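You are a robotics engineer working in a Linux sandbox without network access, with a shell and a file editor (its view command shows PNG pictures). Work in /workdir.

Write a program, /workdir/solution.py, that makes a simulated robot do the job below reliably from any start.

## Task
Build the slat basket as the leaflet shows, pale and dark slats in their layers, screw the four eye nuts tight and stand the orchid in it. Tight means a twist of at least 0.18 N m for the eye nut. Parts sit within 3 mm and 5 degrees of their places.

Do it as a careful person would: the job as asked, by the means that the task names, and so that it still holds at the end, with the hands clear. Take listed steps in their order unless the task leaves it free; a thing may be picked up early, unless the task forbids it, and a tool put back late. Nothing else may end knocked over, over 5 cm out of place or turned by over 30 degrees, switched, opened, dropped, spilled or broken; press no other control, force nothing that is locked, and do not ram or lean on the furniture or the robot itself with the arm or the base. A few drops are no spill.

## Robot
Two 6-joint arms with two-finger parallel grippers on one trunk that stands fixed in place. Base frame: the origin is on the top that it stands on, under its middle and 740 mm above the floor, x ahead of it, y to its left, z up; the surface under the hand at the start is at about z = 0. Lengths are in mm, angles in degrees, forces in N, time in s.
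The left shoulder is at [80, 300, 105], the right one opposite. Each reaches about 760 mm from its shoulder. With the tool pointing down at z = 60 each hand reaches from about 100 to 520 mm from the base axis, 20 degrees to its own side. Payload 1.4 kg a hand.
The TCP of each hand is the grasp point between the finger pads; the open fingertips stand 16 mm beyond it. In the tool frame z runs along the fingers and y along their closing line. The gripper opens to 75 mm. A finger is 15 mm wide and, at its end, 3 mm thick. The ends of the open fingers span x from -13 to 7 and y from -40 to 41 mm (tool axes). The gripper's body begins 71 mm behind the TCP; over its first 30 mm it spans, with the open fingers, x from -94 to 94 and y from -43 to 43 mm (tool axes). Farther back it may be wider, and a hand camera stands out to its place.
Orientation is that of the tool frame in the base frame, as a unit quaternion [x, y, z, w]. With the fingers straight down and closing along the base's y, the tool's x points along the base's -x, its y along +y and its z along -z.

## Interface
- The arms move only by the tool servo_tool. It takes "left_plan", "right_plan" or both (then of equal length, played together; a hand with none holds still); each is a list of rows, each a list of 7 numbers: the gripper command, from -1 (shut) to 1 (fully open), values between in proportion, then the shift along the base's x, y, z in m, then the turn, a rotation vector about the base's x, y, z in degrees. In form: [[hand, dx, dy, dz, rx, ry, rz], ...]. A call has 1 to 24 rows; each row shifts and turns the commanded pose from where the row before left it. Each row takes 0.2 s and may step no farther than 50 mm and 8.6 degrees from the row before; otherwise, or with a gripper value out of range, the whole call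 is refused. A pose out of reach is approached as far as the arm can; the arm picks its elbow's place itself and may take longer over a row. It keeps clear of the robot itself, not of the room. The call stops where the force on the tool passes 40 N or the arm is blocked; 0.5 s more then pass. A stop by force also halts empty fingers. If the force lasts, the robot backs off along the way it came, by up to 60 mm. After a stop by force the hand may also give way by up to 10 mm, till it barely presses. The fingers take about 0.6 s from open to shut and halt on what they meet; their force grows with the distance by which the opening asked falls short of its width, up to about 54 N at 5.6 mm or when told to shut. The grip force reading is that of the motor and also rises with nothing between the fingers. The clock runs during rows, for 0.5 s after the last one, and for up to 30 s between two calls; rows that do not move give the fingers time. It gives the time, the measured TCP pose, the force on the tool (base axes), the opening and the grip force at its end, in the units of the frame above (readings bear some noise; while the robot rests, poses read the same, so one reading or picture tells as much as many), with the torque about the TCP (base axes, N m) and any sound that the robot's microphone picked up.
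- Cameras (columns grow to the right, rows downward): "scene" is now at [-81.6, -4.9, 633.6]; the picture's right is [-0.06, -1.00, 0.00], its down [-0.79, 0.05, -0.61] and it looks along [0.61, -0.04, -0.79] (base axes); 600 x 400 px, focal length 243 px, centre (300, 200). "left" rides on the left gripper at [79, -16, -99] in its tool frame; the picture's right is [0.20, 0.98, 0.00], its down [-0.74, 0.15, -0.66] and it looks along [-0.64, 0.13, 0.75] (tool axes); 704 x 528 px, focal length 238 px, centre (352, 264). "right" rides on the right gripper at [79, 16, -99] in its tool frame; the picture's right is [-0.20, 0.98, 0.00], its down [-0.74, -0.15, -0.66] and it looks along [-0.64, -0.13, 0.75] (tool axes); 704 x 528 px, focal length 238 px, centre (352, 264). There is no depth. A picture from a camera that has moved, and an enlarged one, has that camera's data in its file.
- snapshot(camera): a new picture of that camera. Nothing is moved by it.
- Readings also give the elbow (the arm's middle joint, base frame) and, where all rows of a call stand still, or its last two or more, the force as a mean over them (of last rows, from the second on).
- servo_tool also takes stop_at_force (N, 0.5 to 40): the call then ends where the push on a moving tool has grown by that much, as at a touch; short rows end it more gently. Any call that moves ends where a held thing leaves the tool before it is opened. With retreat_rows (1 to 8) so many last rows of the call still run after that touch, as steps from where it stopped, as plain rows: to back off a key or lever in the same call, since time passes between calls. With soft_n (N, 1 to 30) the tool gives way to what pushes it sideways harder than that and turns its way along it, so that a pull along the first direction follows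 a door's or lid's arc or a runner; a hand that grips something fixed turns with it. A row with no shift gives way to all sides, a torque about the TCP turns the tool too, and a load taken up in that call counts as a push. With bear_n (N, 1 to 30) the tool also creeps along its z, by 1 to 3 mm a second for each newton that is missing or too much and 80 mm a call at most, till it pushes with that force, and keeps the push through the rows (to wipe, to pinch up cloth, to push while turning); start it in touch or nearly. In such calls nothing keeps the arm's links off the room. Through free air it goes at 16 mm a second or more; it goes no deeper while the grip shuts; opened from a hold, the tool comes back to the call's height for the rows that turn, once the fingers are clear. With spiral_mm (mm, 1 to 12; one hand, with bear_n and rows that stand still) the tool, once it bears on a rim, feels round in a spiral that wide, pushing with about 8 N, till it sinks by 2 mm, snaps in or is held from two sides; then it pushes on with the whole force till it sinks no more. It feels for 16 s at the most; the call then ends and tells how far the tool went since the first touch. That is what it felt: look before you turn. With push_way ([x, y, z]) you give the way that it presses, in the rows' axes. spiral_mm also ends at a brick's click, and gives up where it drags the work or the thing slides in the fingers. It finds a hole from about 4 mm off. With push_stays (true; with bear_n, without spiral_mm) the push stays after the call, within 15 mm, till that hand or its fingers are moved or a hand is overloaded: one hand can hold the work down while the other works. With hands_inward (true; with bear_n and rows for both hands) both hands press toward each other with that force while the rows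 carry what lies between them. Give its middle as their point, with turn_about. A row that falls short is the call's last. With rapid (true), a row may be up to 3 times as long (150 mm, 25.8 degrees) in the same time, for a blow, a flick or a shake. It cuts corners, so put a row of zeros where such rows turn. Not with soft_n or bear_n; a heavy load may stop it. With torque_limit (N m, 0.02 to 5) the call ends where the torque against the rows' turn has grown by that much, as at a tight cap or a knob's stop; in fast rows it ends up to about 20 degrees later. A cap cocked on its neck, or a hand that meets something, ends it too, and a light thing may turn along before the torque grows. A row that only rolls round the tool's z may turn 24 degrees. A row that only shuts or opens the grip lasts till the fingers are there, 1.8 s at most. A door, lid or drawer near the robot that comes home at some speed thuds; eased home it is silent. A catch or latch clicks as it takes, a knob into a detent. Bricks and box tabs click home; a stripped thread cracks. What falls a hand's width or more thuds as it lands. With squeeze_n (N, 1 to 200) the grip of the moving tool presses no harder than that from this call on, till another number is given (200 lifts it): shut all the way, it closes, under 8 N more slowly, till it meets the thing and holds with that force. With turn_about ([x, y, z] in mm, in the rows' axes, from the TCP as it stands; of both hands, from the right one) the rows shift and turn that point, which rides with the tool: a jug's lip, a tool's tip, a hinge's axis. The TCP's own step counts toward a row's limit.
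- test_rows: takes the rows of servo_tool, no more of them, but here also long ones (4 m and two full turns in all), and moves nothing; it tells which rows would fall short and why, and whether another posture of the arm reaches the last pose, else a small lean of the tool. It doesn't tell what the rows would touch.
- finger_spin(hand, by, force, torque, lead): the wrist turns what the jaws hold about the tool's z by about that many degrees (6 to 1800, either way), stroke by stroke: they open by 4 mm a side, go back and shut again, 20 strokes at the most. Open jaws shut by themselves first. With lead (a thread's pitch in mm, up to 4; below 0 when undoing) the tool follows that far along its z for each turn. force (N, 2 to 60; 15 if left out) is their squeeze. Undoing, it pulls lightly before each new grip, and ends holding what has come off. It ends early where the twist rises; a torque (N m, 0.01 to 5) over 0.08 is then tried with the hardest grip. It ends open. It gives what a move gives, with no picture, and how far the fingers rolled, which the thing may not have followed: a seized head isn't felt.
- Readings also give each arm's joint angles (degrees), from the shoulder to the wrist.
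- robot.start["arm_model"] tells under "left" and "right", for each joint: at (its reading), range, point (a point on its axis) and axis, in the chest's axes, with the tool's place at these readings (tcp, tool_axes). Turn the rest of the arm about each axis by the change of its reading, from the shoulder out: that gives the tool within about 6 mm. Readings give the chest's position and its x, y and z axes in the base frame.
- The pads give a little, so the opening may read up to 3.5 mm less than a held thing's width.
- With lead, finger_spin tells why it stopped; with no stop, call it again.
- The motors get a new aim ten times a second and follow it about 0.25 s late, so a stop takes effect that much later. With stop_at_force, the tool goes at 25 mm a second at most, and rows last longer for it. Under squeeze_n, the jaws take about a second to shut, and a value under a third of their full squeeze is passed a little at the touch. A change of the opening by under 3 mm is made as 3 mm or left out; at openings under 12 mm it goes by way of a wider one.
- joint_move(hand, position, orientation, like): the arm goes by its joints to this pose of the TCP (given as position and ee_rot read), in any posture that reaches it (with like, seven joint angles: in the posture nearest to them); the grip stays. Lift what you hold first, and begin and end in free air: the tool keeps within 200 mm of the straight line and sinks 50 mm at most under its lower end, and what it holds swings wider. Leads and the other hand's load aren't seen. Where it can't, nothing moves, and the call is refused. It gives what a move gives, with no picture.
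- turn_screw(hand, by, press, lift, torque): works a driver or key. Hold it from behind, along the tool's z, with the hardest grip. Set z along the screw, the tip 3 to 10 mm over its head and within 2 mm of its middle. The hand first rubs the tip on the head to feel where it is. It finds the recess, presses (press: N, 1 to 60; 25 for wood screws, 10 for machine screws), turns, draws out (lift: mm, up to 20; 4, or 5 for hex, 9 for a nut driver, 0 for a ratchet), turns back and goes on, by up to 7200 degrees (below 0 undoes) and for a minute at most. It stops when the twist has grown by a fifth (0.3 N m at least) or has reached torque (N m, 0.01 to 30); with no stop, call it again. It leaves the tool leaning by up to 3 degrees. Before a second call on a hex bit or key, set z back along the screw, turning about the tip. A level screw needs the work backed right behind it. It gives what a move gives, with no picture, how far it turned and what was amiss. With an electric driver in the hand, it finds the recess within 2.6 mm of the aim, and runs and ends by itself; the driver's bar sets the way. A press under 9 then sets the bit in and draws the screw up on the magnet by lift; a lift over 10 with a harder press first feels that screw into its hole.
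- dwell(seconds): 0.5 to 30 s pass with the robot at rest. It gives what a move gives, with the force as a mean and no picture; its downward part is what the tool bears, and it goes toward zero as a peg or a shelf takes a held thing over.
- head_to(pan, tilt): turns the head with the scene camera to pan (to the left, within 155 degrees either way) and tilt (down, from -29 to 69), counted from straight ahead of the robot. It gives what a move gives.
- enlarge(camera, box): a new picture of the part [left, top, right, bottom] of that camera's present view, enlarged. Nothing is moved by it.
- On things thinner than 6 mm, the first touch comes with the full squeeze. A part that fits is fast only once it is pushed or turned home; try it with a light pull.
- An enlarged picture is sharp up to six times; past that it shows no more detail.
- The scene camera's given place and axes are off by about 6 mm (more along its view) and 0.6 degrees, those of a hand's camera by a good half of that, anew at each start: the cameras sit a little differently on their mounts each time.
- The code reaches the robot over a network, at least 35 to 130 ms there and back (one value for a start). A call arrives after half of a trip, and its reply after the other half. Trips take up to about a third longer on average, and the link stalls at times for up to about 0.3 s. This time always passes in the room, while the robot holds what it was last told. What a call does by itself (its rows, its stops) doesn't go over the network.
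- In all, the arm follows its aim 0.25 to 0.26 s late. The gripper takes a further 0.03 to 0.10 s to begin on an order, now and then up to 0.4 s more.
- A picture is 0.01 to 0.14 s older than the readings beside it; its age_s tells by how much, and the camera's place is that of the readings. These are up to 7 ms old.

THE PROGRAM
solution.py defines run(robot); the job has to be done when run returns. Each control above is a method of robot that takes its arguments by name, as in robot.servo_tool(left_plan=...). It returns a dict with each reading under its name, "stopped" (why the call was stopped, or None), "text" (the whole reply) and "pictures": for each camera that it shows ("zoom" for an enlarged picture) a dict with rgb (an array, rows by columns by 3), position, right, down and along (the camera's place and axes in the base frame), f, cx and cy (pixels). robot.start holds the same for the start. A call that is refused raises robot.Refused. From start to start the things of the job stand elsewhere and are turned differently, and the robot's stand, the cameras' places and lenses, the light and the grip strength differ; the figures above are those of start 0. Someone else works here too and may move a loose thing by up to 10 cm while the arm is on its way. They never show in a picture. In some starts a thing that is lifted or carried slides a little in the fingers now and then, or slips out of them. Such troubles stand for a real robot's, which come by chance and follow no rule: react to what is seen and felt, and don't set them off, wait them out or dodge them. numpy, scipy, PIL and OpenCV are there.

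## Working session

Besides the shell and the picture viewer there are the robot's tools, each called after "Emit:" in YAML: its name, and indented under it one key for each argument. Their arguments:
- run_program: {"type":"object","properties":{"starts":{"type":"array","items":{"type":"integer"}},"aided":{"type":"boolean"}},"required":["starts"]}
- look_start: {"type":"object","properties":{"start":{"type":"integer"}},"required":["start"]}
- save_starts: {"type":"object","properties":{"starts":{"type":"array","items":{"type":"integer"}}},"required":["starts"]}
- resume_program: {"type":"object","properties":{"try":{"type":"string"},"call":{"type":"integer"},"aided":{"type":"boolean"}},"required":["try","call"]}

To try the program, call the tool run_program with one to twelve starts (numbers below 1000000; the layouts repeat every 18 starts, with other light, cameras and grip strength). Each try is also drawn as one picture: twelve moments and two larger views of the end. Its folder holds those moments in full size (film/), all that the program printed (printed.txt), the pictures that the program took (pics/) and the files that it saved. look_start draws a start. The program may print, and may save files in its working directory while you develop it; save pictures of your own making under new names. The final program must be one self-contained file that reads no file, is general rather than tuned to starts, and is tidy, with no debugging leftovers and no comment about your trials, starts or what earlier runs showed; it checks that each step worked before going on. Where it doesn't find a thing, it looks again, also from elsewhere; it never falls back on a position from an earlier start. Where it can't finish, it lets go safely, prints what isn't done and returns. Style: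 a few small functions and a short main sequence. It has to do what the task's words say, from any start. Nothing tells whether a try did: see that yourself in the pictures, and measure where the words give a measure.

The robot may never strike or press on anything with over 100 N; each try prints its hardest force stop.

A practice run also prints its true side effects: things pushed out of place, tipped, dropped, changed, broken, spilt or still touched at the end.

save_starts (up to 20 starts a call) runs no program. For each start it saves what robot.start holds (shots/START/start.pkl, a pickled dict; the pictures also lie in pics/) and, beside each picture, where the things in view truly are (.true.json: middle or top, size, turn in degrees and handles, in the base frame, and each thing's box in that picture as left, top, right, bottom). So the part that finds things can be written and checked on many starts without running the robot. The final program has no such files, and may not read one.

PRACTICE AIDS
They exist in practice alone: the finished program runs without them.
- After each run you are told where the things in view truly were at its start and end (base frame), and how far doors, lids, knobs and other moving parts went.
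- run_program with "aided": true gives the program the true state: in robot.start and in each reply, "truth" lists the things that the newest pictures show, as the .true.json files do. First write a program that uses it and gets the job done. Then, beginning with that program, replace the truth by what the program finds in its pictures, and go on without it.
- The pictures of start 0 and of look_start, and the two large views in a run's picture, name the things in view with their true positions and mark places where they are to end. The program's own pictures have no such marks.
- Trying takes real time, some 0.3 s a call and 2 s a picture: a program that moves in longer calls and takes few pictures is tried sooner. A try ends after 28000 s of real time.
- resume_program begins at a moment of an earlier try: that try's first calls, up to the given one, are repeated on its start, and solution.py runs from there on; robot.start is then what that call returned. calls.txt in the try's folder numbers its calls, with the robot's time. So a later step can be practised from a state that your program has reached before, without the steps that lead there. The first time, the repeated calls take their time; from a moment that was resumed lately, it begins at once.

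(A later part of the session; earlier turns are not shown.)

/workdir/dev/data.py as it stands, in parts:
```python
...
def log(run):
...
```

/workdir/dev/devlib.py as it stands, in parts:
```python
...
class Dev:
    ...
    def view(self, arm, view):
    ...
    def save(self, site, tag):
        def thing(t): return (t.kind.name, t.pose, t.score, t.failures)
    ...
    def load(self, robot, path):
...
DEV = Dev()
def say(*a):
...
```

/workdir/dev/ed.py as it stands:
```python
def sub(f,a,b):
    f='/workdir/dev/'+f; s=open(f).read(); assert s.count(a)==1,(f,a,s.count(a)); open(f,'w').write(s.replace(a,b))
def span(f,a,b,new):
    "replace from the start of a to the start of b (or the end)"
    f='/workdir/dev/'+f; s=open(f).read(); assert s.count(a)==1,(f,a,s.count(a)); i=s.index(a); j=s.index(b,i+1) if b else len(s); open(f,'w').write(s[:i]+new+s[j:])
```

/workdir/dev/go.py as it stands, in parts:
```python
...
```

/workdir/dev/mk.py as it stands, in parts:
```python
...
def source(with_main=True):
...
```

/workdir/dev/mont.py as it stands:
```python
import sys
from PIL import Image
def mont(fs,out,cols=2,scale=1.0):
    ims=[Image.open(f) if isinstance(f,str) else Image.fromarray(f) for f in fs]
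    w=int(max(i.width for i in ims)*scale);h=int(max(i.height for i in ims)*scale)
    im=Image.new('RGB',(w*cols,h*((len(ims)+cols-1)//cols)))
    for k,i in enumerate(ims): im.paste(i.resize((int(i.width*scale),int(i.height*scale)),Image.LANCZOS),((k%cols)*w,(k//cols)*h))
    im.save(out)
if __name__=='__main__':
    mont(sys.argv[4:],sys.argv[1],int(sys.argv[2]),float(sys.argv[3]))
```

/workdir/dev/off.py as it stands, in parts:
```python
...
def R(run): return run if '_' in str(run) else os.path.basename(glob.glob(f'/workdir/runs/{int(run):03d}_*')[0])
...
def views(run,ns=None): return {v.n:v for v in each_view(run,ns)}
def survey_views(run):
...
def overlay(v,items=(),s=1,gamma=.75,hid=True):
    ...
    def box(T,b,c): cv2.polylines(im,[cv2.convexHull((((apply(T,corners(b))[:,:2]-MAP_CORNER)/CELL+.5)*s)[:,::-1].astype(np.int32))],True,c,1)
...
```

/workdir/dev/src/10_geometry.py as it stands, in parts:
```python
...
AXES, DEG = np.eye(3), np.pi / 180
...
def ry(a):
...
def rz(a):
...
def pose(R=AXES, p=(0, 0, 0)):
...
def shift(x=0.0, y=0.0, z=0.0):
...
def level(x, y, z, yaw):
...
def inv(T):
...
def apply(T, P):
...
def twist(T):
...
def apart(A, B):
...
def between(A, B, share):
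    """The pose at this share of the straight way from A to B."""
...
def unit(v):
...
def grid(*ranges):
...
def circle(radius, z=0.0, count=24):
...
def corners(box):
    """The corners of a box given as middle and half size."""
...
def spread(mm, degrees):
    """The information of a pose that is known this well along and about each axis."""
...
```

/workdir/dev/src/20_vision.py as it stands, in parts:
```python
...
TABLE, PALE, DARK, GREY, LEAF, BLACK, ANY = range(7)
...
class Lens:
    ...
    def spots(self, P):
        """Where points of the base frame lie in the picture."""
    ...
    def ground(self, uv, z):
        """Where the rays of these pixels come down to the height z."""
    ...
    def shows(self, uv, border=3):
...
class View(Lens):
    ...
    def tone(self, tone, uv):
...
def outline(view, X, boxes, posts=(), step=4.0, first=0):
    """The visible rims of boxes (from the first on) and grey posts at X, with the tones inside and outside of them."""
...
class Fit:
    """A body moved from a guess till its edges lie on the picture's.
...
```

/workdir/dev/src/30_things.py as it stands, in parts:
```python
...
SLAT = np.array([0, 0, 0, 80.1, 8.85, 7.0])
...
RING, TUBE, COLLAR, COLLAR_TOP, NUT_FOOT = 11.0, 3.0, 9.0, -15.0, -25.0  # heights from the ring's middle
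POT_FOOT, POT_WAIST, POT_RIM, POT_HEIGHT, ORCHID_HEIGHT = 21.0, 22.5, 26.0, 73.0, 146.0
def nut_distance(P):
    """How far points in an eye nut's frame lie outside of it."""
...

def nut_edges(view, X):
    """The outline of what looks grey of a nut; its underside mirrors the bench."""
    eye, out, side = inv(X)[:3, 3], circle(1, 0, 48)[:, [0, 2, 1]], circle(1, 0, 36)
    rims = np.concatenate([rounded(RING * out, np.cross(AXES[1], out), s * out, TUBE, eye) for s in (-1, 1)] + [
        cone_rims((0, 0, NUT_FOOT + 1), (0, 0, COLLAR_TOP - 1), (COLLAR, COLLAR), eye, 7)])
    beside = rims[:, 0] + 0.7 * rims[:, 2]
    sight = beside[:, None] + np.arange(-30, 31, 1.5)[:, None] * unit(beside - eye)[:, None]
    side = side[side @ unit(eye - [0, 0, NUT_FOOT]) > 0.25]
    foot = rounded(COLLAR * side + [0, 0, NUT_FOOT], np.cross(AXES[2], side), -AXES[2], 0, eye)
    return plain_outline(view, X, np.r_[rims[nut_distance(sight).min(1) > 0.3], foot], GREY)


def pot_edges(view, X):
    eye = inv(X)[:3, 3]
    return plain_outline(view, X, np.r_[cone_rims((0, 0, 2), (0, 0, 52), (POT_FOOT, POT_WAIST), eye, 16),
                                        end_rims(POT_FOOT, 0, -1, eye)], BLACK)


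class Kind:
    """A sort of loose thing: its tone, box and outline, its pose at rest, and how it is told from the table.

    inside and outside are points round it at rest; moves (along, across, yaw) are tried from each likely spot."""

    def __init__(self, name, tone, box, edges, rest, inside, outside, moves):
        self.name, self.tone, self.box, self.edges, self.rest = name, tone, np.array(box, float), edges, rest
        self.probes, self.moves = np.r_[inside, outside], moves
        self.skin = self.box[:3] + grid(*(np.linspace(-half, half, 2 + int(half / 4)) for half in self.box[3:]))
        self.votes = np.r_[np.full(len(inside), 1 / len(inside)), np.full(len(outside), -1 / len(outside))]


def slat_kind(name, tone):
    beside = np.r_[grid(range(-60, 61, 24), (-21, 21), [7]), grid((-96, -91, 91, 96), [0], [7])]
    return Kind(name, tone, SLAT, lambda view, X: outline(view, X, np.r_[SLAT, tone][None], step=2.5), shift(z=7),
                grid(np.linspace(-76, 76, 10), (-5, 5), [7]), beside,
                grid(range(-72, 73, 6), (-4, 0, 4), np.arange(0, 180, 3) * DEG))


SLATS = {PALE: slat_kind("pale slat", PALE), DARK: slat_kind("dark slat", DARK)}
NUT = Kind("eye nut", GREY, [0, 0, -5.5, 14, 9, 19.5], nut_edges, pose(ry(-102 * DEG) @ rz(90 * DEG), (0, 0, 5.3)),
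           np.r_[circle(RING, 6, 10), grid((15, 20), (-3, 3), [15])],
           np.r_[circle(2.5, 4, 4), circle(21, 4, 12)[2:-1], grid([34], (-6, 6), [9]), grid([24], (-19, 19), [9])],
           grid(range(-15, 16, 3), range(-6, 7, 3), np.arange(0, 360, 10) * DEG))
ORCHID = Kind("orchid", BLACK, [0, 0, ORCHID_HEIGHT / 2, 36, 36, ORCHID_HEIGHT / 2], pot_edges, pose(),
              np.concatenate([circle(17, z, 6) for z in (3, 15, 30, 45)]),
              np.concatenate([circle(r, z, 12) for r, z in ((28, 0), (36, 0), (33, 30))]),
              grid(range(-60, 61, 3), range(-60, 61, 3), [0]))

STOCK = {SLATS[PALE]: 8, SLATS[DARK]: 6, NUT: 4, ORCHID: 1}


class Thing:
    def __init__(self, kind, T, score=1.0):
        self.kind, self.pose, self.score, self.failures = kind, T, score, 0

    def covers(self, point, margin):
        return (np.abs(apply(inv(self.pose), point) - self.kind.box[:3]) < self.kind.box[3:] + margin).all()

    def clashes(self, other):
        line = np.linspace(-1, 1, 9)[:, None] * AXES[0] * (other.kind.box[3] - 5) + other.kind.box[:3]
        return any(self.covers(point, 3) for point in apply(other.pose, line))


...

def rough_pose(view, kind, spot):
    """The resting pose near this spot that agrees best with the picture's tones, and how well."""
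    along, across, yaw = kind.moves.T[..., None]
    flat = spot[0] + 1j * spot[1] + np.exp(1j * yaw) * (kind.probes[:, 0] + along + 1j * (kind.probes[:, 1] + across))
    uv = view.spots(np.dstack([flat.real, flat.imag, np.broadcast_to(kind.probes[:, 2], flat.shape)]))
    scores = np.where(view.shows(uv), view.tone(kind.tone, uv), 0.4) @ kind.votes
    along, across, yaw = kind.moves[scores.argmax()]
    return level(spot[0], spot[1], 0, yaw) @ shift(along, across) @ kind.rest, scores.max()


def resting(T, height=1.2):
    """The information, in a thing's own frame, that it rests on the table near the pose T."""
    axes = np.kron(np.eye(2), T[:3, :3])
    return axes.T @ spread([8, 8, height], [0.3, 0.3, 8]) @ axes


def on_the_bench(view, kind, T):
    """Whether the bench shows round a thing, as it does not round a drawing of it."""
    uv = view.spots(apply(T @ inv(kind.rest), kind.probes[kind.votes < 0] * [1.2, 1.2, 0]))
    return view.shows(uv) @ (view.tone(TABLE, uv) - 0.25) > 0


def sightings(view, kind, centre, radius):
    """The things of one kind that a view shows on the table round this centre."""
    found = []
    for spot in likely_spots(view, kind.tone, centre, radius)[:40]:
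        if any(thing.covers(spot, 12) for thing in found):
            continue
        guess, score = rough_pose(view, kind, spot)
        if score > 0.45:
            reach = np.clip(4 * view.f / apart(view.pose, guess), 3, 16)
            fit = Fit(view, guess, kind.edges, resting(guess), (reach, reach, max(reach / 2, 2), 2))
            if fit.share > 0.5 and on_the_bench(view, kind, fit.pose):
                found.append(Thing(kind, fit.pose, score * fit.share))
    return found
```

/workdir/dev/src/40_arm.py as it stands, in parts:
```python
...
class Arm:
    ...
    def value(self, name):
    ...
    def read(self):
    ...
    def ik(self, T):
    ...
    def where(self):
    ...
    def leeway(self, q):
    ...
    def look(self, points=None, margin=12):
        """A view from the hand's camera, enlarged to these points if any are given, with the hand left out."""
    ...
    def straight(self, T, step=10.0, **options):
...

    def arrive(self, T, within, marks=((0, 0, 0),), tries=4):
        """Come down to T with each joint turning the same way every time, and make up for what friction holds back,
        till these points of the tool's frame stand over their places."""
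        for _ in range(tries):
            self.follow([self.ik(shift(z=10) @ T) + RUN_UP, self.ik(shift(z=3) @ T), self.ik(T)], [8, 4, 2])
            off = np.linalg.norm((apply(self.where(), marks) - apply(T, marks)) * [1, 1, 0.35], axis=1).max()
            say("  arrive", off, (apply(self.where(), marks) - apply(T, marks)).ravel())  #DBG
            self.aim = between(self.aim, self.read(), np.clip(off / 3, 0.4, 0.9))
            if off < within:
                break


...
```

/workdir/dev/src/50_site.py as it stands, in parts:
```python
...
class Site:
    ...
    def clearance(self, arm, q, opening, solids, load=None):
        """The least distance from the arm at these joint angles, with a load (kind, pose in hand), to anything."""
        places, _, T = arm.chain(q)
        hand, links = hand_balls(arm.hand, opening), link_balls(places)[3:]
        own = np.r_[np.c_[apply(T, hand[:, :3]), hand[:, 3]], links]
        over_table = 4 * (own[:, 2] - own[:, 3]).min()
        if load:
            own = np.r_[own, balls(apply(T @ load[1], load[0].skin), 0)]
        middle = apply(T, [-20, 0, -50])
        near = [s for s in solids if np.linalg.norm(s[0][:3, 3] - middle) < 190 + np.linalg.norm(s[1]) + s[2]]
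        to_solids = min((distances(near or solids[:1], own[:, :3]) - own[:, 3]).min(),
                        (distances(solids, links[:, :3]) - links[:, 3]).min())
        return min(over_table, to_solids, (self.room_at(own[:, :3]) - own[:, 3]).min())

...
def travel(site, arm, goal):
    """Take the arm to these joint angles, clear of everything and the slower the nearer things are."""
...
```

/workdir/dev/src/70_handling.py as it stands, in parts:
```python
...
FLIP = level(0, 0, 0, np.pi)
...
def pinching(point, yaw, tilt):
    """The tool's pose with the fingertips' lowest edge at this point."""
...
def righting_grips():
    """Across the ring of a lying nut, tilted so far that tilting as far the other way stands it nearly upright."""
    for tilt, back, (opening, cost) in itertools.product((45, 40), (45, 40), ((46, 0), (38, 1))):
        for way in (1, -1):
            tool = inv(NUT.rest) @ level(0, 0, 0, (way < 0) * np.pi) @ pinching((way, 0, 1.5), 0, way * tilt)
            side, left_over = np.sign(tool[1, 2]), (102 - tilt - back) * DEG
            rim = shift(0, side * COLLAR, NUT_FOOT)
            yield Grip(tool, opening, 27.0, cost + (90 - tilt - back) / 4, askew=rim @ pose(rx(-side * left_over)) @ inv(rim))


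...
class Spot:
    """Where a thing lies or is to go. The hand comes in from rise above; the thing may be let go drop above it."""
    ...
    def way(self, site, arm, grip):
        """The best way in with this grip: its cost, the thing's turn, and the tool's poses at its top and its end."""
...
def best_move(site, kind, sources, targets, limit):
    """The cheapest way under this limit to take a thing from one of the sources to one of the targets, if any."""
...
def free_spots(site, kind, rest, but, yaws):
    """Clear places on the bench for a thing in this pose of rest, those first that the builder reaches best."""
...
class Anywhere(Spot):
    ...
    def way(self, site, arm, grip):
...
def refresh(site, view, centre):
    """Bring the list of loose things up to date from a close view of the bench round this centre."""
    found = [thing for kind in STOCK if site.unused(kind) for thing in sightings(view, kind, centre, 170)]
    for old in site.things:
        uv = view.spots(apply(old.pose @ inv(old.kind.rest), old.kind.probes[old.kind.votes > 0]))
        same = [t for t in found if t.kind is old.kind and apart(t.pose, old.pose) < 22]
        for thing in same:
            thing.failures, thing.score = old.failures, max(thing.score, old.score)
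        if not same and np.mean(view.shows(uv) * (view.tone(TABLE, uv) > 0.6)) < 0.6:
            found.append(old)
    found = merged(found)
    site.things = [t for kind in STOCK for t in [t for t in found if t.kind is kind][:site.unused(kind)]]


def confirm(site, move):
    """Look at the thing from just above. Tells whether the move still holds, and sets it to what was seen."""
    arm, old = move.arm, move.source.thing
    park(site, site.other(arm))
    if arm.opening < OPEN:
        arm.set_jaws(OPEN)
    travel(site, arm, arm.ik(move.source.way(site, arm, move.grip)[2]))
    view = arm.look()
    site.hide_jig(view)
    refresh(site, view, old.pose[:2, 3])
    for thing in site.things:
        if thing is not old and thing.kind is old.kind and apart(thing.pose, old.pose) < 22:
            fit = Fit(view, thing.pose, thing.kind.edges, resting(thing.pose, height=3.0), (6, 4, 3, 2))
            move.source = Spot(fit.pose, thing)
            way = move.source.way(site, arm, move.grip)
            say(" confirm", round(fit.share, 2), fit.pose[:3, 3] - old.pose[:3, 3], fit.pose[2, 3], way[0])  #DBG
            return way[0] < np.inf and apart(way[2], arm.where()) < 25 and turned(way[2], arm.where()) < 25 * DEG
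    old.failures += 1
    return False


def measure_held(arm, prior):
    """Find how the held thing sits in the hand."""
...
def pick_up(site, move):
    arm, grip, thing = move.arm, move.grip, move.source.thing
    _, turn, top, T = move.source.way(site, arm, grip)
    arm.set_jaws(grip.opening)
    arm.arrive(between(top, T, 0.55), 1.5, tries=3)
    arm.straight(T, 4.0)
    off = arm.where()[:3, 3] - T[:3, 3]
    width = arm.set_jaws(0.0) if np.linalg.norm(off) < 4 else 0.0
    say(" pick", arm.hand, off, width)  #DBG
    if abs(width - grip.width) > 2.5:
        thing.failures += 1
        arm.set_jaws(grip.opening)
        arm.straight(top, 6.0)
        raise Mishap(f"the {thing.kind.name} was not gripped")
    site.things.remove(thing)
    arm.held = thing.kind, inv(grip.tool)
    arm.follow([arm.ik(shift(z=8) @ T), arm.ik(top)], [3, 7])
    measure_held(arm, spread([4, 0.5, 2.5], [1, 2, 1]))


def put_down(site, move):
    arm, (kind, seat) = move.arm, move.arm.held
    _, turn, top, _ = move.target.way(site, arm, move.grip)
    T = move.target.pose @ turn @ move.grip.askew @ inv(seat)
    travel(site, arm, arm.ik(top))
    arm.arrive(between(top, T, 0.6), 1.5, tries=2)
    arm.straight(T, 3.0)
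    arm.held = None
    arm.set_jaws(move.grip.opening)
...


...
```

View /tmp/a.png

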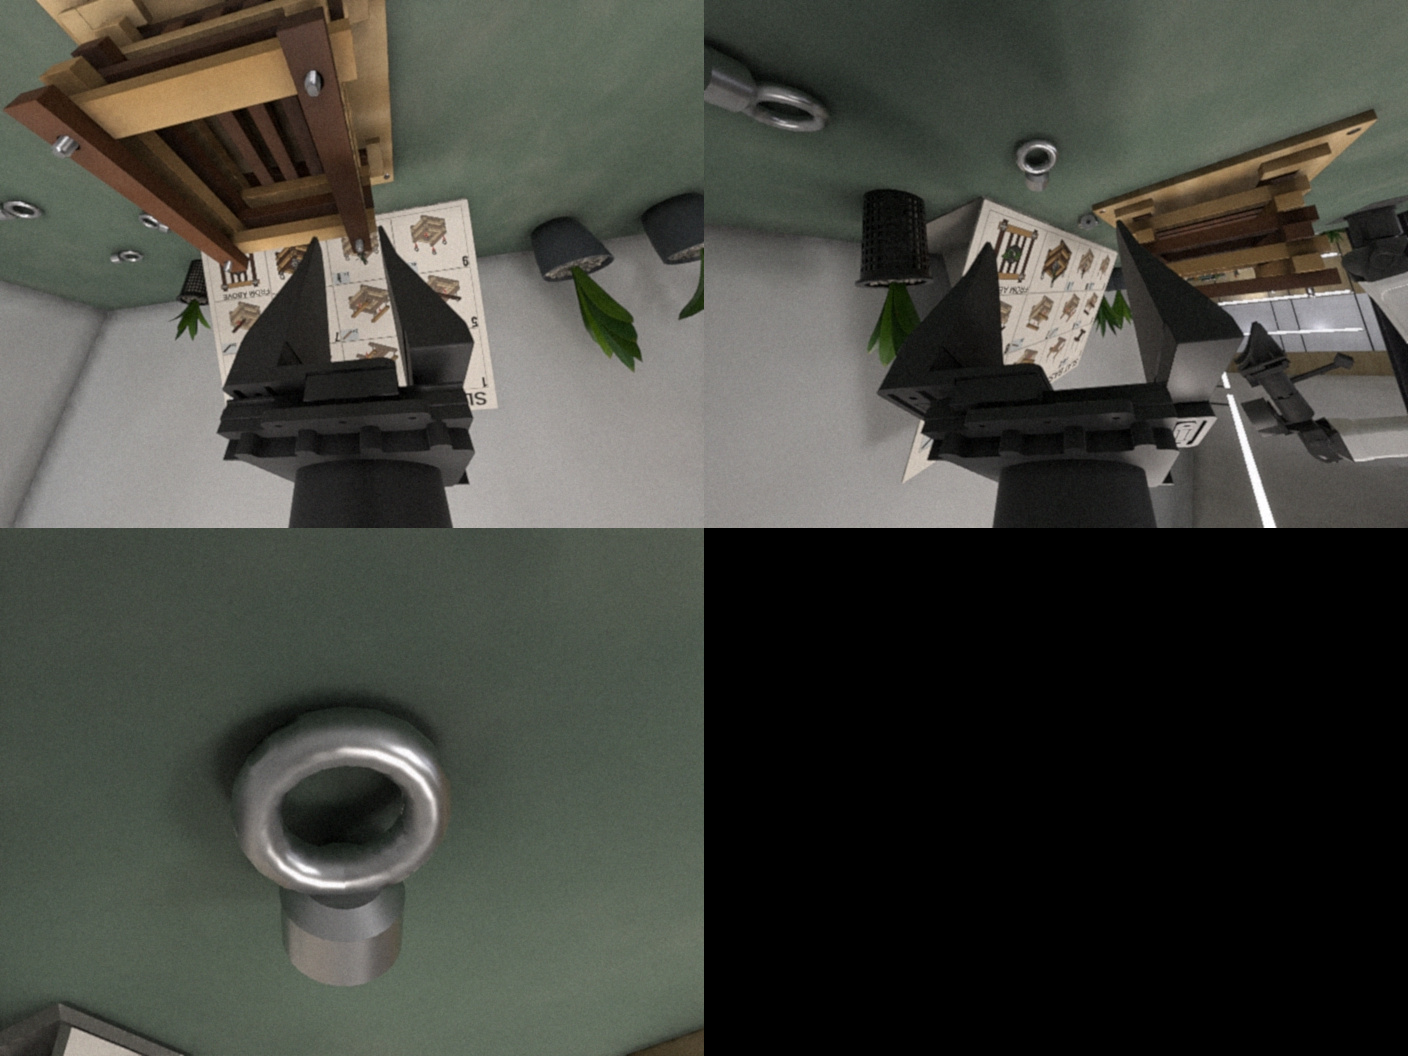

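```bash
cd /workdir; cat > dev/t2.py <<'E'
import sys; sys.path.insert(0,'/workdir/dev')
from off import *
site=DEV.load(None,'dev/st/stack0_462.pkl');L,Rr=site.arms
V=views('018_start0');print(V.keys())
t=site.things[0];ims=[]
v,z=V[466],V[467]
s=sightings(v,NUT,t.pose[:2,3],170);print([(x.pose[:3,3],x.score) for x in s])
g=min(s,key=lambda x:apart(x.pose,t.pose)).pose
for h in (1.2,3):
    f=Fit(z,g,NUT.edges,resting(g,h),(20,14,10,6,4));print(f.share,f.count,f.pose[:3,3],twist(inv(g)@f.pose)/[1,1,1,DEG,DEG,DEG])
    ims.append(overlay(z,[(f.pose,NUT.edges)])[130:500,150:550])
ims.append(np.uint8(255*z.like[...,[GREY,TABLE,PALE]])[130:500,150:550])
mont(ims,'/tmp/a.png',3,1.2)
E
python3 dev/t2.py
```

```text
dict_keys([466, 467])
[(array([ 472.52, -329.  ,    4.89]), np.float64(0.23727155850130152))]
0.3728813559322034 59 [ 473.01 -328.02    4.85] [-0.33 -0.17  1.03  0.06  2.    0.43]
0.31666666666666665 60 [ 471.38 -330.56    6.22] [ 0.26 -0.9  -2.15 -0.05  0.27  0.08]
```

View /tmp/a.png

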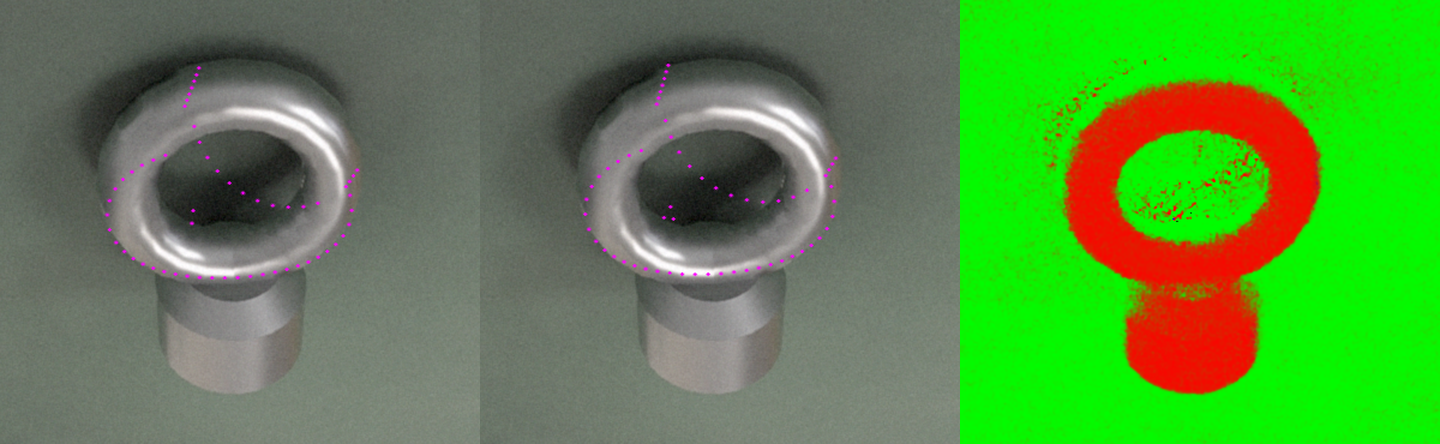

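```bash
cd /workdir/dev; cat > t.py <<'E'
from ed import *
span('src/30_things.py','def nut_edges','def pot_edges','')
span('src/30_things.py','class Kind:','class Thing:','''class Kind:
    """A sort of loose thing in one pose of rest; inside are points on it at rest, outside points on the bench round it."""

    def __init__(self, name, tone, box, rest, inside, outside):
        self.name, self.tone, self.box, self.rest = name, tone, np.array(box, float), rest
        self.inside, self.outside = inside, outside
        self.skin = self.box[:3] + grid(*(np.linspace(-half, half, 2 + int(half / 4)) for half in self.box[3:]))

    def likeness(self, view, P):
        uv = view.spots(P)
        return np.where(view.shows(uv), view.tone(self.tone, uv), 0.4).astype(np.float32)


class Outlined(Kind):
    """A kind that is found by its outline, after moves (along, across, yaw) have been tried from a likely spot."""

    def __init__(self, edges, moves, *rest):
        super().__init__(*rest)
        self.edges, self.moves = edges, moves

    def find(self, view, spot):
        """The resting pose near this spot that agrees best with the picture, and how well."""
        along, across, yaw = self.moves.T[..., None]

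        def likeness(P):
            flat = spot[0] + 1j * spot[1] + np.exp(1j * yaw) * (P[:, 0] + along + 1j * (P[:, 1] + across))
            return self.likeness(view, np.dstack([flat.real, flat.imag, np.broadcast_to(P[:, 2], flat.shape)])).mean(1)

        scores = likeness(self.inside) - likeness(self.outside)
        along, across, yaw = self.moves[scores.argmax()]
        guess = level(spot[0], spot[1], 0, yaw) @ shift(along, across) @ self.rest
        if scores.max() < 0.45:
            return guess, 0.0
        reach = np.clip(4 * view.f / apart(view.pose, guess), 3, 16)
        fit = Fit(view, guess, self.edges, resting(guess), (reach, reach, max(reach / 2, 2), 2))
        return fit.pose, scores.max() * fit.share * (fit.share > 0.5)


def nut_votes(T, eye, P):
    """For the rays through the points P: where a nut at T looks grey (+) and where what lies round it shows (-).

    What faces the bench mirrors it and tells nothing."""
    P = apply(inv(T), P)
    rays = unit(P - apply(inv(T), eye))
    along = (P[..., None, :] + np.arange(-21, 22, 1.4)[:, None] * rays[..., None, :]).astype(np.float32)
    gaps = nut_distance(along)
    hit = np.take_along_axis(along, (gaps < 0).argmax(-1)[..., None, None], -2)
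    normal = unit(nut_distance(hit + 0.3 * AXES) - nut_distance(hit - 0.3 * AXES))
    upward = (rays - 2 * (rays * normal).sum(-1, keepdims=True) * normal) @ T[2, :3] > -0.2
    grey, around = (gaps.min(-1) < 0) & upward, (gaps.min(-1) > 0) & (gaps.min(-1) < 5)
    return (grey / max(grey.sum(), 1) - around / around.sum()).astype(np.float32)


class Nuts(Kind):
    def find(self, view, spot):
        """The resting pose near this spot that agrees best with the picture, and how well."""
        T = level(spot[0], spot[1], 0, 0) @ self.rest
        T, score = self.match(view, shift(*(T[:3, 3] - apply(T, self.box[:3]))[:2]) @ T, 2.5, 7, range(0, 360, 15))
        return self.match(view, T, 1.0, 4, range(-12, 13, 4)) if score > 0.4 else (T, 0.0)

    def match(self, view, T, cell, reach, turns):
        """Try these turns about the vertical and shifts by up to reach cells across the line of sight."""
        eye, middle = view.pose[:3, 3], apply(T, self.box[:3])
        side = unit(np.cross(middle - eye, AXES[2]))
        ways, count = cell * np.array([side, unit(np.cross(middle - eye, side))]), int(24 / cell) + reach
        P = middle + np.dstack(np.mgrid[-count:count + 1, -count:count + 1]) @ ways
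        poses = [level(*middle, turn * DEG) @ shift(*-middle) @ T for turn in turns]
        patch, window = self.likeness(view, P), P[reach:-reach, reach:-reach]
        scores = np.array([cv2.matchTemplate(patch, nut_votes(X, eye, window), cv2.TM_CCORR) for X in poses])
        weights = np.maximum(scores - 0.97 * scores.max(), 0) + 1e-12
        best = np.unravel_index(scores.argmax(), scores.shape)
        near = np.argwhere(weights > 1e-9)
        near = near[np.abs(near - best).max(1) <= 2]
        k, *place = np.average(near, 0, weights[tuple(near.T)]) if len(near) else best
        moved = view.ground(view.spots(middle + (np.array(place) - reach) @ ways), middle[2])
        return level(*moved, np.interp(k, range(len(turns)), turns) * DEG) @ shift(*-middle) @ T, scores.max()


def slat_kind(name, tone):
    beside = np.r_[grid(range(-60, 61, 24), (-21, 21), [7]), grid((-96, -91, 91, 96), [0], [7])]
    return Outlined(lambda view, X: outline(view, X, np.r_[SLAT, tone][None], step=2.5),
                    grid(range(-72, 73, 6), (-4, 0, 4), np.arange(0, 180, 3) * DEG),
                    name, tone, SLAT, shift(z=7), grid(np.linspace(-76, 76, 10), (-5, 5), [7]), beside)


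SLATS = {PALE: slat_kind("pale slat", PALE), DARK: slat_kind("dark slat", DARK)}
NUT_BOX = [0, 0, -5.5, 14, 9, 19.5]
NUT = Nuts("eye nut", GREY, NUT_BOX, pose(ry(-102 * DEG) @ rz(90 * DEG), (0, 0, 5.3)),
           np.r_[circle(RING, 6, 10), grid((15, 20), (-3, 3), [15])], circle(27, 0, 12) + [5, 0, 0])
UPRIGHT_NUT = Nuts("eye nut", GREY, NUT_BOX, shift(z=-NUT_FOOT),
                   circle(RING, 0, 10)[:, [0, 2, 1]] - [0, 0, NUT_FOOT], circle(27, 0, 12))
ORCHID = Outlined(pot_edges, grid(range(-60, 61, 3), range(-60, 61, 3), [0]),
                  "orchid", BLACK, [0, 0, ORCHID_HEIGHT / 2, 36, 36, ORCHID_HEIGHT / 2], pose(),
                  np.concatenate([circle(17, z, 6) for z in (3, 15, 30, 45)]),
                  np.concatenate([circle(r, z, 12) for r, z in ((28, 0), (36, 0), (33, 30))]))

STOCK = {SLATS[PALE]: 8, SLATS[DARK]: 6, NUT: 4, ORCHID: 1}


''')
span('src/30_things.py','def rough_pose','def resting','')
sub('src/30_things.py','kind.probes[kind.votes < 0] * [1.2','kind.outside * [1.2')
span('src/30_things.py','        guess, score = rough_pose','    return found','''        T, score = kind.find(view, spot)
        if score > 0 and on_the_bench(view, kind, T):
            found.append(Thing(kind, T, score))
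''')
sub('src/70_handling.py','old.kind.probes[old.kind.votes > 0]','old.kind.inside')
E
python3 t.py; cd ..; cat > dev/t2.py <<'E'
import sys; sys.path.insert(0,'/workdir/dev')
from off import *
site=DEV.load(None,'dev/st/stack0_462.pkl');L,Rr=site.arms
def drawnut(v,T,s=1):
    im=overlay(v,s=s);ring=circle(1,0,48)[:,[0,2,1]]
    for P in (ring*14,ring*8,ring*11+[0,3,0],circle(9,-15,40),circle(9,-25,40)):
        cv2.polylines(im,[((v.spots(apply(T,P))+.5)*s*8-4).astype(np.int32)],True,(255,0,255),1,cv2.LINE_AA,3)
    return im
V=views('018_start0');print(V.keys())
t=site.things[0];ims=[]
def yaw(T): return round(np.arctan2(-T[1,2],-T[0,2])/DEG,1)
for v in V[466],V[467]:
    t0=time.time();s=sightings(v,NUT,t.pose[:2,3],170);print([(x.pose[:3,3],yaw(x.pose),x.score) for x in s],time.time()-t0)
g=min(s,key=lambda x:apart(x.pose,t.pose)).pose
Image.fromarray(drawnut(v,g)).save('/tmp/a.png')
rows=[]
for v in survey_views('012_start0'):
    t0=time.time();s=sightings(v,NUT,v.pose[:2,3],700)
    print(v.n,round(time.time()-t0,2),[(*x.pose[:2,3].round().tolist(),yaw(x.pose),round(float(x.score),2)) for x in s])
E
python3 dev/t2.py | sed 's/np.float64//g'
```

```text
dict_keys([466, 467])
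[(array([ 548.29, -307.11,    5.3 ]), (-79.0), np.float32(0.41325933)), (array([ 468.96, -333.54,    5.3 ]), (51.9), np.float32(0.7854207)), (array([ 534.13, -436.77,    5.3 ]), (-110.8), np.float32(0.7137805))] 0.21162724494934082
[(array([ 468.84, -333.5 ,    5.3 ]), (52.8), np.float32(0.82139534))] 0.08395767211914062
84 0.74 [(546.0, 77.0, (113.0), 0.45), (561.0, -168.0, (140.0), 0.41), (502.0, -170.0, (-123.7), 0.41), (179.0, 543.0, (-118.5), 0.37)]
86 0.57 [(550.0, 96.0, (157.3), 0.48)]
88 0.76 [(738.0, 331.0, (-165.0), 0.42)]
90 0.58 []
92 0.65 []
94 0.68 []
96 0.95 []
98 0.47 []
100 0.38 [(546.0, 91.0, (127.4), 0.5)]
102 0.68 [(499.0, -169.0, (-110.5), 0.61), (548.0, 94.0, (161.3), 0.48), (544.0, -272.0, (102.5), 0.46), (545.0, -60.0, (148.6), 0.41), (737.0, 177.0, (-158.0), 0.41)]
104 0.37 [(543.0, -177.0, (104.3), 0.43), (503.0, -169.0, (-126.2), 0.42)]
106 0.8 [(409.0, -451.0, (-104.2), 0.73), (529.0, -433.0, (-111.2), 0.54), (547.0, 94.0, (171.4), 0.5), (499.0, -165.0, (-112.6), 0.68), (467.0, -331.0, (59.7), 0.72), (552.0, -152.0, (133.3), 0.56), (545.0, -263.0, (105.4), 0.48), (545.0, -160.0, (153.0), 0.51), (544.0, -68.0, (164.7), 0.44)]
108 0.42 [(546.0, 90.0, (116.0), 0.5)]
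110 0.6 [(544.0, -107.0, (180.0), 0.49), (409.0, -454.0, (-103.4), 0.7), (544.0, -293.0, (101.9), 0.48), (468.0, -333.0, (64.5), 0.72), (530.0, -436.0, (-111.6), 0.67), (501.0, -167.0, (-111.8), 0.68)]
113 1.04 [(533.0, -440.0, (130.4), 0.57), (547.0, 98.0, (-109.4), 0.46), (468.0, -331.0, (56.0), 0.63), (410.0, -453.0, (-99.5), 0.62), (545.0, -83.0, (-119.9), 0.42), (552.0, -241.0, (-163.3), 0.51), (276.0, -740.0, (56.5), 0.41), (543.0, -301.0, (-172.0), 0.5), (595.0, -350.0, (-149.7), 0.5)]
115 1.42 [(679.0, -396.0, (-173.9), 0.51), (549.0, -302.0, (125.5), 0.45), (531.0, -435.0, (-110.6), 0.76), (548.0, -138.0, (-158.0), 0.48), (468.0, -331.0, (52.4), 0.77), (560.0, -172.0, (180.0), 0.39), (740.0, -418.0, (131.2), 0.53), (501.0, -165.0, (-105.3), 0.74)]
117 1.2 [(552.0, -295.0, (-127.7), 0.47), (532.0, -435.0, (-109.6), 0.76), (377.0, -744.0, (95.9), 0.46), (685.0, -370.0, (-157.5), 0.53), (740.0, -374.0, (-149.8), 0.44), (737.0, -444.0, (-169.8), 0.42), (490.0, -744.0, (120.0), 0.43), (529.0, -743.0, (119.4), 0.41)]
119 1.13 [(546.0, -295.0, (-136.6), 0.54), (532.0, -436.0, (-109.4), 0.66), (411.0, -454.0, (-101.9), 0.67), (-68.0, -567.0, (28.0), 0.45), (469.0, -332.0, (55.2), 0.75), (255.0, -744.0, (81.2), 0.45), (156.0, -742.0, (101.5), 0.48), (592.0, -354.0, (-134.3), 0.44), (24.0, -743.0, (98.7), 0.42)]
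121 0.87 [(739.0, -600.0, (-144.6), 0.41), (454.0, -746.0, (121.6), 0.38), (530.0, -747.0, (132.0), 0.41)]
123 0.66 []
125 1.19 [(132.0, -745.0, (101.2), 0.46), (40.0, -744.0, (90.9), 0.46)]
127 0.76 []
129 0.77 [(530.0, -435.0, (-108.5), 0.62), (467.0, -331.0, (57.4), 0.65), (410.0, -453.0, (-100.9), 0.69), (550.0, -228.0, (-162.0), 0.42), (502.0, -172.0, (-151.8), 0.47), (543.0, -111.0, (168.1), 0.42)]
131 0.94 [(549.0, 73.0, (-158.0), 0.5), (549.0, -302.0, (170.0), 0.5), (554.0, -133.0, (176.0), 0.45), (501.0, -165.0, (-110.7), 0.42)]
133 0.6 [(468.0, -332.0, (53.7), 0.71), (504.0, -176.0, (-149.2), 0.47), (545.0, -300.0, (-150.5), 0.5), (601.0, -363.0, (133.9), 0.44)]
135 0.62 [(544.0, -116.0, (174.3), 0.45), (545.0, 95.0, (-153.0), 0.48), (544.0, -53.0, (-161.5), 0.45), (544.0, 18.0, (-171.5), 0.47)]
137 0.55 [(545.0, -220.0, (-134.4), 0.47)]
139 0.33 [(733.0, 215.0, (-104.6), 0.41), (164.0, 535.0, (-146.1), 0.39), (553.0, 97.0, (-169.8), 0.44)]
```

View /tmp/a.png

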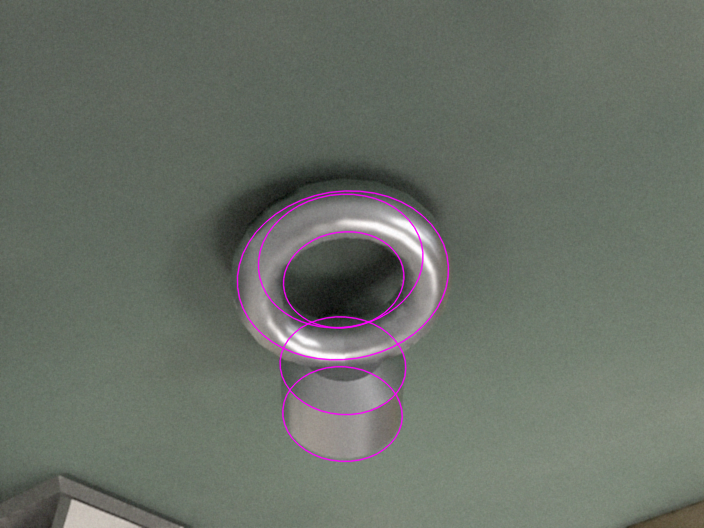

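```bash
cd /workdir/dev; cat > t.py <<'E'
from ed import *
sub('src/30_things.py','(grey / max(grey.sum(), 1) - around / around.sum())','(grey / max(grey.sum(), 1) - 1.5 * around / around.sum())')
sub('src/30_things.py','if score > 0.4 else (T, 0.0)','if score > 0.35 else (T, 0.0)')
sub('src/30_things.py','''        weights = np.maximum(scores - 0.97 * scores.max(), 0) + 1e-12
        best = np.unravel_index(scores.argmax(), scores.shape)
        near = np.argwhere(weights > 1e-9)
        near = near[np.abs(near - best).max(1) <= 2]
        k, *place = np.average(near, 0, weights[tuple(near.T)]) if len(near) else best
''','''        weights = scores - scores.max() + 0.02
        near = np.argwhere(weights > 0)
        near = near[np.abs(near - np.unravel_index(scores.argmax(), scores.shape)).max(1) <= 2]
        k, *place = np.average(near, 0, weights[tuple(near.T)])
''')
sub('src/70_handling.py','''            fit = Fit(view, thing.pose, thing.kind.edges, resting(thing.pose, height=3.0), (6, 4, 3, 2))
            move.source = Spot(fit.pose, thing)
''','''            move.source = Spot(thing.kind.closely(view, thing.pose), thing, move.source.rise)
''')
sub('src/70_handling.py','round(fit.share, 2), fit.pose[:3, 3] - old.pose[:3, 3], fit.pose[2, 3], way[0])','thing.score, move.source.pose[:3, 3] - old.pose[:3, 3], move.source.pose[2, 3], way[0])')
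sub('src/30_things.py','''0.4).astype(np.float32)

''','''0.4).astype(np.float32)

    def closely(self, view, T):
        """The pose from a close view, in which even the bench's height may be found a little off."""
        return T

''')
sub('src/30_things.py','''(fit.share > 0.5)

''','''(fit.share > 0.5)

    def closely(self, view, T):
        return Fit(view, T, self.edges, resting(T, height=3.0), (6, 4, 3, 2)).pose

''')
sub('src/70_handling.py','''    measure_held(arm, spread([4''','''    if thing.kind.tone in SLATS:
        measure_held(arm, spread([4''')
E
python3 t.py; cat >> off.py <<'E'
def drawnut(v,T,s=1,im=None):
    im=overlay(v,s=s) if im is None else im;ring=circle(1,0,48)[:,[0,2,1]]
    for P in (ring*14,ring*8,circle(9,-15,40),circle(9,-25,40)):
        cv2.polylines(im,[((v.spots(apply(T,P))+.5)*s*8-4).astype(np.int32)],True,(255,0,255),1,cv2.LINE_AA,3)
    return im
E
python3 go.py st/stack0_462.pkl 462 <<'E'
spots = free_spots(site, NUT, shift(z=-NUT_FOOT), None, (-15, 15))
for k in range(3):
    move = best_move(site, NUT, [Spot(t.pose, t, rise=60) for t in site.things if t.kind is NUT], spots, 14)
    arm = move.arm
    say(move.cost, move.source.pose[:3, 3], move.target.pose[:3, 3])
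    if confirm(site, move): break
pick_up(site, move)
arm.look()
put_down(site, move)
site.things.pop()
arm.look()
arm.look(apply(move.target.pose, corners(NUT.box)), 25)
site.stood = move.target.pose
DEV.save(site, 'stood')
T = move.target.pose @ pinching((0, 0, -5), 0, 28)
if R.leeway(R.ik(T)) < 3: T = move.target.pose @ FLIP @ pinching((0, 0, -5), 0, 28)
travel(site, arm, arm.ik(shift(z=50) @ T))
arm.look()
arm.look(apply(move.target.pose, corners(NUT.box)), 25)
DEV.save(site, 'above')
E
```

```text
resume at 462
```

Emit:
resume_program:
  try: "017_start0"
  call: 462

```text
start 0: the program ran to its end; ended at 849 s after 10 calls; force stops 0; side effects: none; picture: runs/019_start0/film.png
truly, at the start (base frame, mm): pale slat middle [278.0, 14.0, 7.0], turned 4.0 degrees; pale slat middle [362.0, 109.0, 7.0], turned -6.0 degrees; pale slat middle [331.0, 155.0, 7.0], turned 2.0 degrees; pale slat middle [302.0, 203.0, 7.0], turned 179.0 degrees; dark slat middle [182.0, -151.0, 7.0], turned -82.0 degrees; dark slat middle [311.0, -293.0, 7.0], turned -9.0 degrees; dark slat middle [298.0, -364.0, 7.0], turned -5.0 degrees; dark slat middle [266.0, -424.0, 7.0], turned -5.0 degrees; pale slat middle [270.0, 254.0, 7.0], turned 10.0 degrees; pale slat middle [363.0, 314.0, 7.0], turned -3.0 degrees; pale slat middle [426.0, 399.0, 7.0], turned 1.0 degrees; pale slat middle [511.0, 158.0, 7.0], turned -101.0 degrees; dark slat middle [262.0, -506.0, 7.0], turned 178.0 degrees; dark slat middle [472.0, -551.0, 7.0], turned 10.0 degrees; basket orchid middle [612.0, -359.0, 72.0], turned -1.0 degrees; eye nut middle [539.0, -442.0, 7.0], turned 162.0 degrees
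truly, at the end (base frame, mm): pale slat middle [441.0, -104.0, 44.0], turned -90.0 degrees; pale slat middle [379.0, -167.0, 30.0], turned 0.0 degrees; pale slat middle [380.0, -41.0, 30.0], turned 0.0 degrees; pale slat middle [318.0, -103.0, 44.0], turned 90.0 degrees; dark slat middle [380.0, -166.0, 58.0], turned -180.0 degrees; dark slat middle [441.0, -105.0, 72.0], turned 90.0 degrees; dark slat middle [317.0, -105.0, 72.0], turned 90.0 degrees; dark slat middle [378.0, -42.0, 58.0], turned 0.0 degrees; pale slat middle [379.0, -167.0, 86.0], turned -180.0 degrees; pale slat middle [380.0, -42.0, 86.0], turned -1.0 degrees; pale slat middle [442.0, -105.0, 100.0], turned -90.0 degrees; pale slat middle [318.0, -103.0, 100.0], turned -90.0 degrees; dark slat middle [379.0, -167.0, 114.0], turned 180.0 degrees; dark slat middle [380.0, -41.0, 114.0], turned 0.0 degrees; basket orchid middle [612.0, -359.0, 72.0], turned -1.0 degrees; eye nut middle [539.0, -442.0, 7.0], turned 162.0 degrees
Traceback (most recent call last):
  File "solution.py", line 1584, in run
    pick_up(site, move)
    ~~~~~~~^^^^^^^^^^^^
  File "solution.py", line 1422, in pick_up
    raise Mishap(f"the {thing.kind.name} was not gripped")
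<run_path>.Mishap: the eye nut was not gripped
```

```bash
cd /workdir; cat runs/019_start0/say.txt | head -30; P=runs/019_start0/pics; python3 dev/mont.py /tmp/a.png 3 0.75 $(ls $P/*.png | tail -6)
```

```text
[462 826s 0r] 2.02 [ 468.22 -331.1     5.2 ] [ 101.98 -608.     25.  ]
[466 834s 5r]  confirm 0.74 [ 0.73 -2.33  0.1 ] 5.3 0.28
[468 840s 7r]   arrive 1.67 [0.78 0.81 3.52]
[469 842s 8r]   arrive 0.37 [-0.18  0.31 -0.28]
[470 845s 8r]  pick right [ 0.04 -2.84  3.24] 0.0
[472 849s 10r] Traceback (most recent call last):
  File "solution.py", line 1584, in run
    pick_up(site, move)
    ~~~~~~~^^^^^^^^^^^^
  File "solution.py", line 1422, in pick_up
    raise Mishap(f"the {thing.kind.name} was not gripped")
<run_path>.Mishap: the eye nut was not gripped
```

View /tmp/a.png

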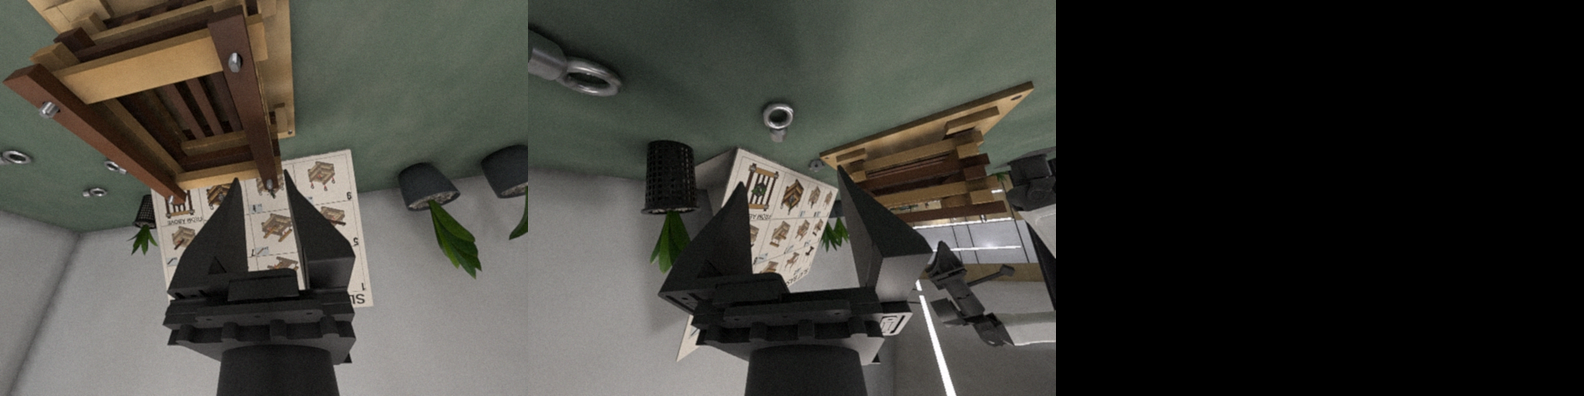

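```bash
cd /workdir/dev; cat > t.py <<'E'
from ed import *
sub('src/40_arm.py','''    def arrive(self''','''    def settle(self, T, step, within):
        """Go straight to T, and send the motors farther where the tool is left behind."""
        self.straight(T, step)
        for _ in range(2):
            say("  settle", self.where()[:3, 3] - T[:3, 3], self.value("contact_force"))  #DBG
            if apart(self.where(), T) > within:
                self.aim = between(self.aim, self.read(), 0.8)
                self.straight(T, 2.0)

    def arrive(self''')
sub('src/70_handling.py','    arm.straight(T, 4.0)\n    off','    arm.settle(T, 4.0, 1.8)\n    off')
sub('src/70_handling.py','pinching((way, 0, 1.5), 0, way * tilt)','pinching((way, 0, 1.0), 0, way * tilt)')
sub('src/70_handling.py','    arm.straight(T, 3.0)\n','    arm.settle(T, 3.0, 1.8)\n')
sub('src/50_site.py','over_table = 4 * (own[:, 2] - own[:, 3]).min()','over_table = 3 + 4 * (own[:, 2] - own[:, 3]).min()')
E
python3 t.py; python3 go.py st/stack0_462.pkl 462 <<'E'
spots = free_spots(site, NUT, shift(z=-NUT_FOOT), None, (-15, 15))
for k in range(3):
    move = best_move(site, NUT, [Spot(t.pose, t, rise=60) for t in site.things if t.kind is NUT], spots, 14)
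    arm = move.arm
    say(move.cost, move.source.pose[:3, 3], move.target.pose[:3, 3])
    if confirm(site, move): break
pick_up(site, move)
arm.look()
put_down(site, move)
site.things.pop()
arm.look()
arm.look(apply(move.target.pose, corners(NUT.box)), 25)
site.stood = move.target.pose
DEV.save(site, 'stood')
T = move.target.pose @ pinching((0, 0, -5), 0, 28)
if R.leeway(R.ik(T)) < 3: T = move.target.pose @ FLIP @ pinching((0, 0, -5), 0, 28)
travel(site, arm, arm.ik(shift(z=50) @ T))
arm.look()
arm.look(apply(move.target.pose, corners(NUT.box)), 25)
DEV.save(site, 'above')
E
```

```text
resume at 462
```

Emit:
resume_program:
  try: "017_start0"
  call: 462

```text
start 0: the program ran to its end; ended at 877 s after 24 calls; force stops 0; side effects: none; picture: runs/020_start0/film.png
truly, at the start (base frame, mm): pale slat middle [278.0, 14.0, 7.0], turned 4.0 degrees; pale slat middle [362.0, 109.0, 7.0], turned -6.0 degrees; pale slat middle [331.0, 155.0, 7.0], turned 2.0 degrees; pale slat middle [302.0, 203.0, 7.0], turned 179.0 degrees; dark slat middle [182.0, -151.0, 7.0], turned -82.0 degrees; dark slat middle [311.0, -293.0, 7.0], turned -9.0 degrees; dark slat middle [298.0, -364.0, 7.0], turned -5.0 degrees; dark slat middle [266.0, -424.0, 7.0], turned -5.0 degrees; pale slat middle [270.0, 254.0, 7.0], turned 10.0 degrees; pale slat middle [363.0, 314.0, 7.0], turned -3.0 degrees; pale slat middle [426.0, 399.0, 7.0], turned 1.0 degrees; pale slat middle [511.0, 158.0, 7.0], turned -101.0 degrees; dark slat middle [262.0, -506.0, 7.0], turned 178.0 degrees; dark slat middle [472.0, -551.0, 7.0], turned 10.0 degrees; basket orchid middle [612.0, -359.0, 72.0], turned -1.0 degrees; eye nut middle [539.0, -442.0, 7.0], turned 162.0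 degrees
truly, at the end (base frame, mm): pale slat middle [441.0, -104.0, 44.0], turned -90.0 degrees; pale slat middle [379.0, -167.0, 30.0], turned 0.0 degrees; pale slat middle [380.0, -41.0, 30.0], turned 0.0 degrees; pale slat middle [318.0, -103.0, 44.0], turned 90.0 degrees; dark slat middle [380.0, -166.0, 58.0], turned -180.0 degrees; dark slat middle [441.0, -105.0, 72.0], turned 90.0 degrees; dark slat middle [317.0, -105.0, 72.0], turned 90.0 degrees; dark slat middle [378.0, -42.0, 58.0], turned 0.0 degrees; pale slat middle [379.0, -167.0, 86.0], turned -180.0 degrees; pale slat middle [380.0, -42.0, 86.0], turned -1.0 degrees; pale slat middle [442.0, -105.0, 100.0], turned -90.0 degrees; pale slat middle [318.0, -103.0, 100.0], turned -90.0 degrees; dark slat middle [379.0, -167.0, 114.0], turned 180.0 degrees; dark slat middle [380.0, -41.0, 114.0], turned 0.0 degrees; basket orchid middle [612.0, -359.0, 72.0], turned -1.0 degrees; eye nut middle [539.0, -442.0, 7.0], turned 162.0 degrees
```

```bash
cd /workdir; cat runs/020_start0/say.txt | head -30; P=runs/020_start0/pics; python3 dev/mont.py /tmp/a.png 3 0.75 $(ls $P/*.png | tail -6)
```

```text
[462 826s 0r] 1.74 [ 468.22 -331.1     5.2 ] [ 101.98 -608.     25.  ]
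[466 835s 4r]  confirm 0.73 [ 1.16 -1.11  0.1 ] 5.3 0.07
[468 840s 6r]   arrive 1.04 [0.07 0.85 1.72]
[469 843s 7r]   settle [ 1.37 -1.22  3.38] [0.7 0.5 0.5]
[470 844s 8r]   settle [ 0.49 -0.35  0.65] [-0.2 -1.1  0.2]
[471 846s 9r]  pick right [ 0.49 -0.35  0.65] 27.0
[477 864s 21r]   arrive 1.72 [-1.22  0.84 -2.5 ]
[478 866s 22r]   arrive 1.2 [-0.34  0.99 -1.67]
[479 868s 23r]   settle [-0.42 -0.36  0.86] [-0.5 -1.1  1. ]
[479 868s 23r]   settle [-0.42 -0.36  0.86] [-0.5 -1.1  1. ]
[483 872s 26r] saved stood 483
[486 876s 29r] saved above 486
```

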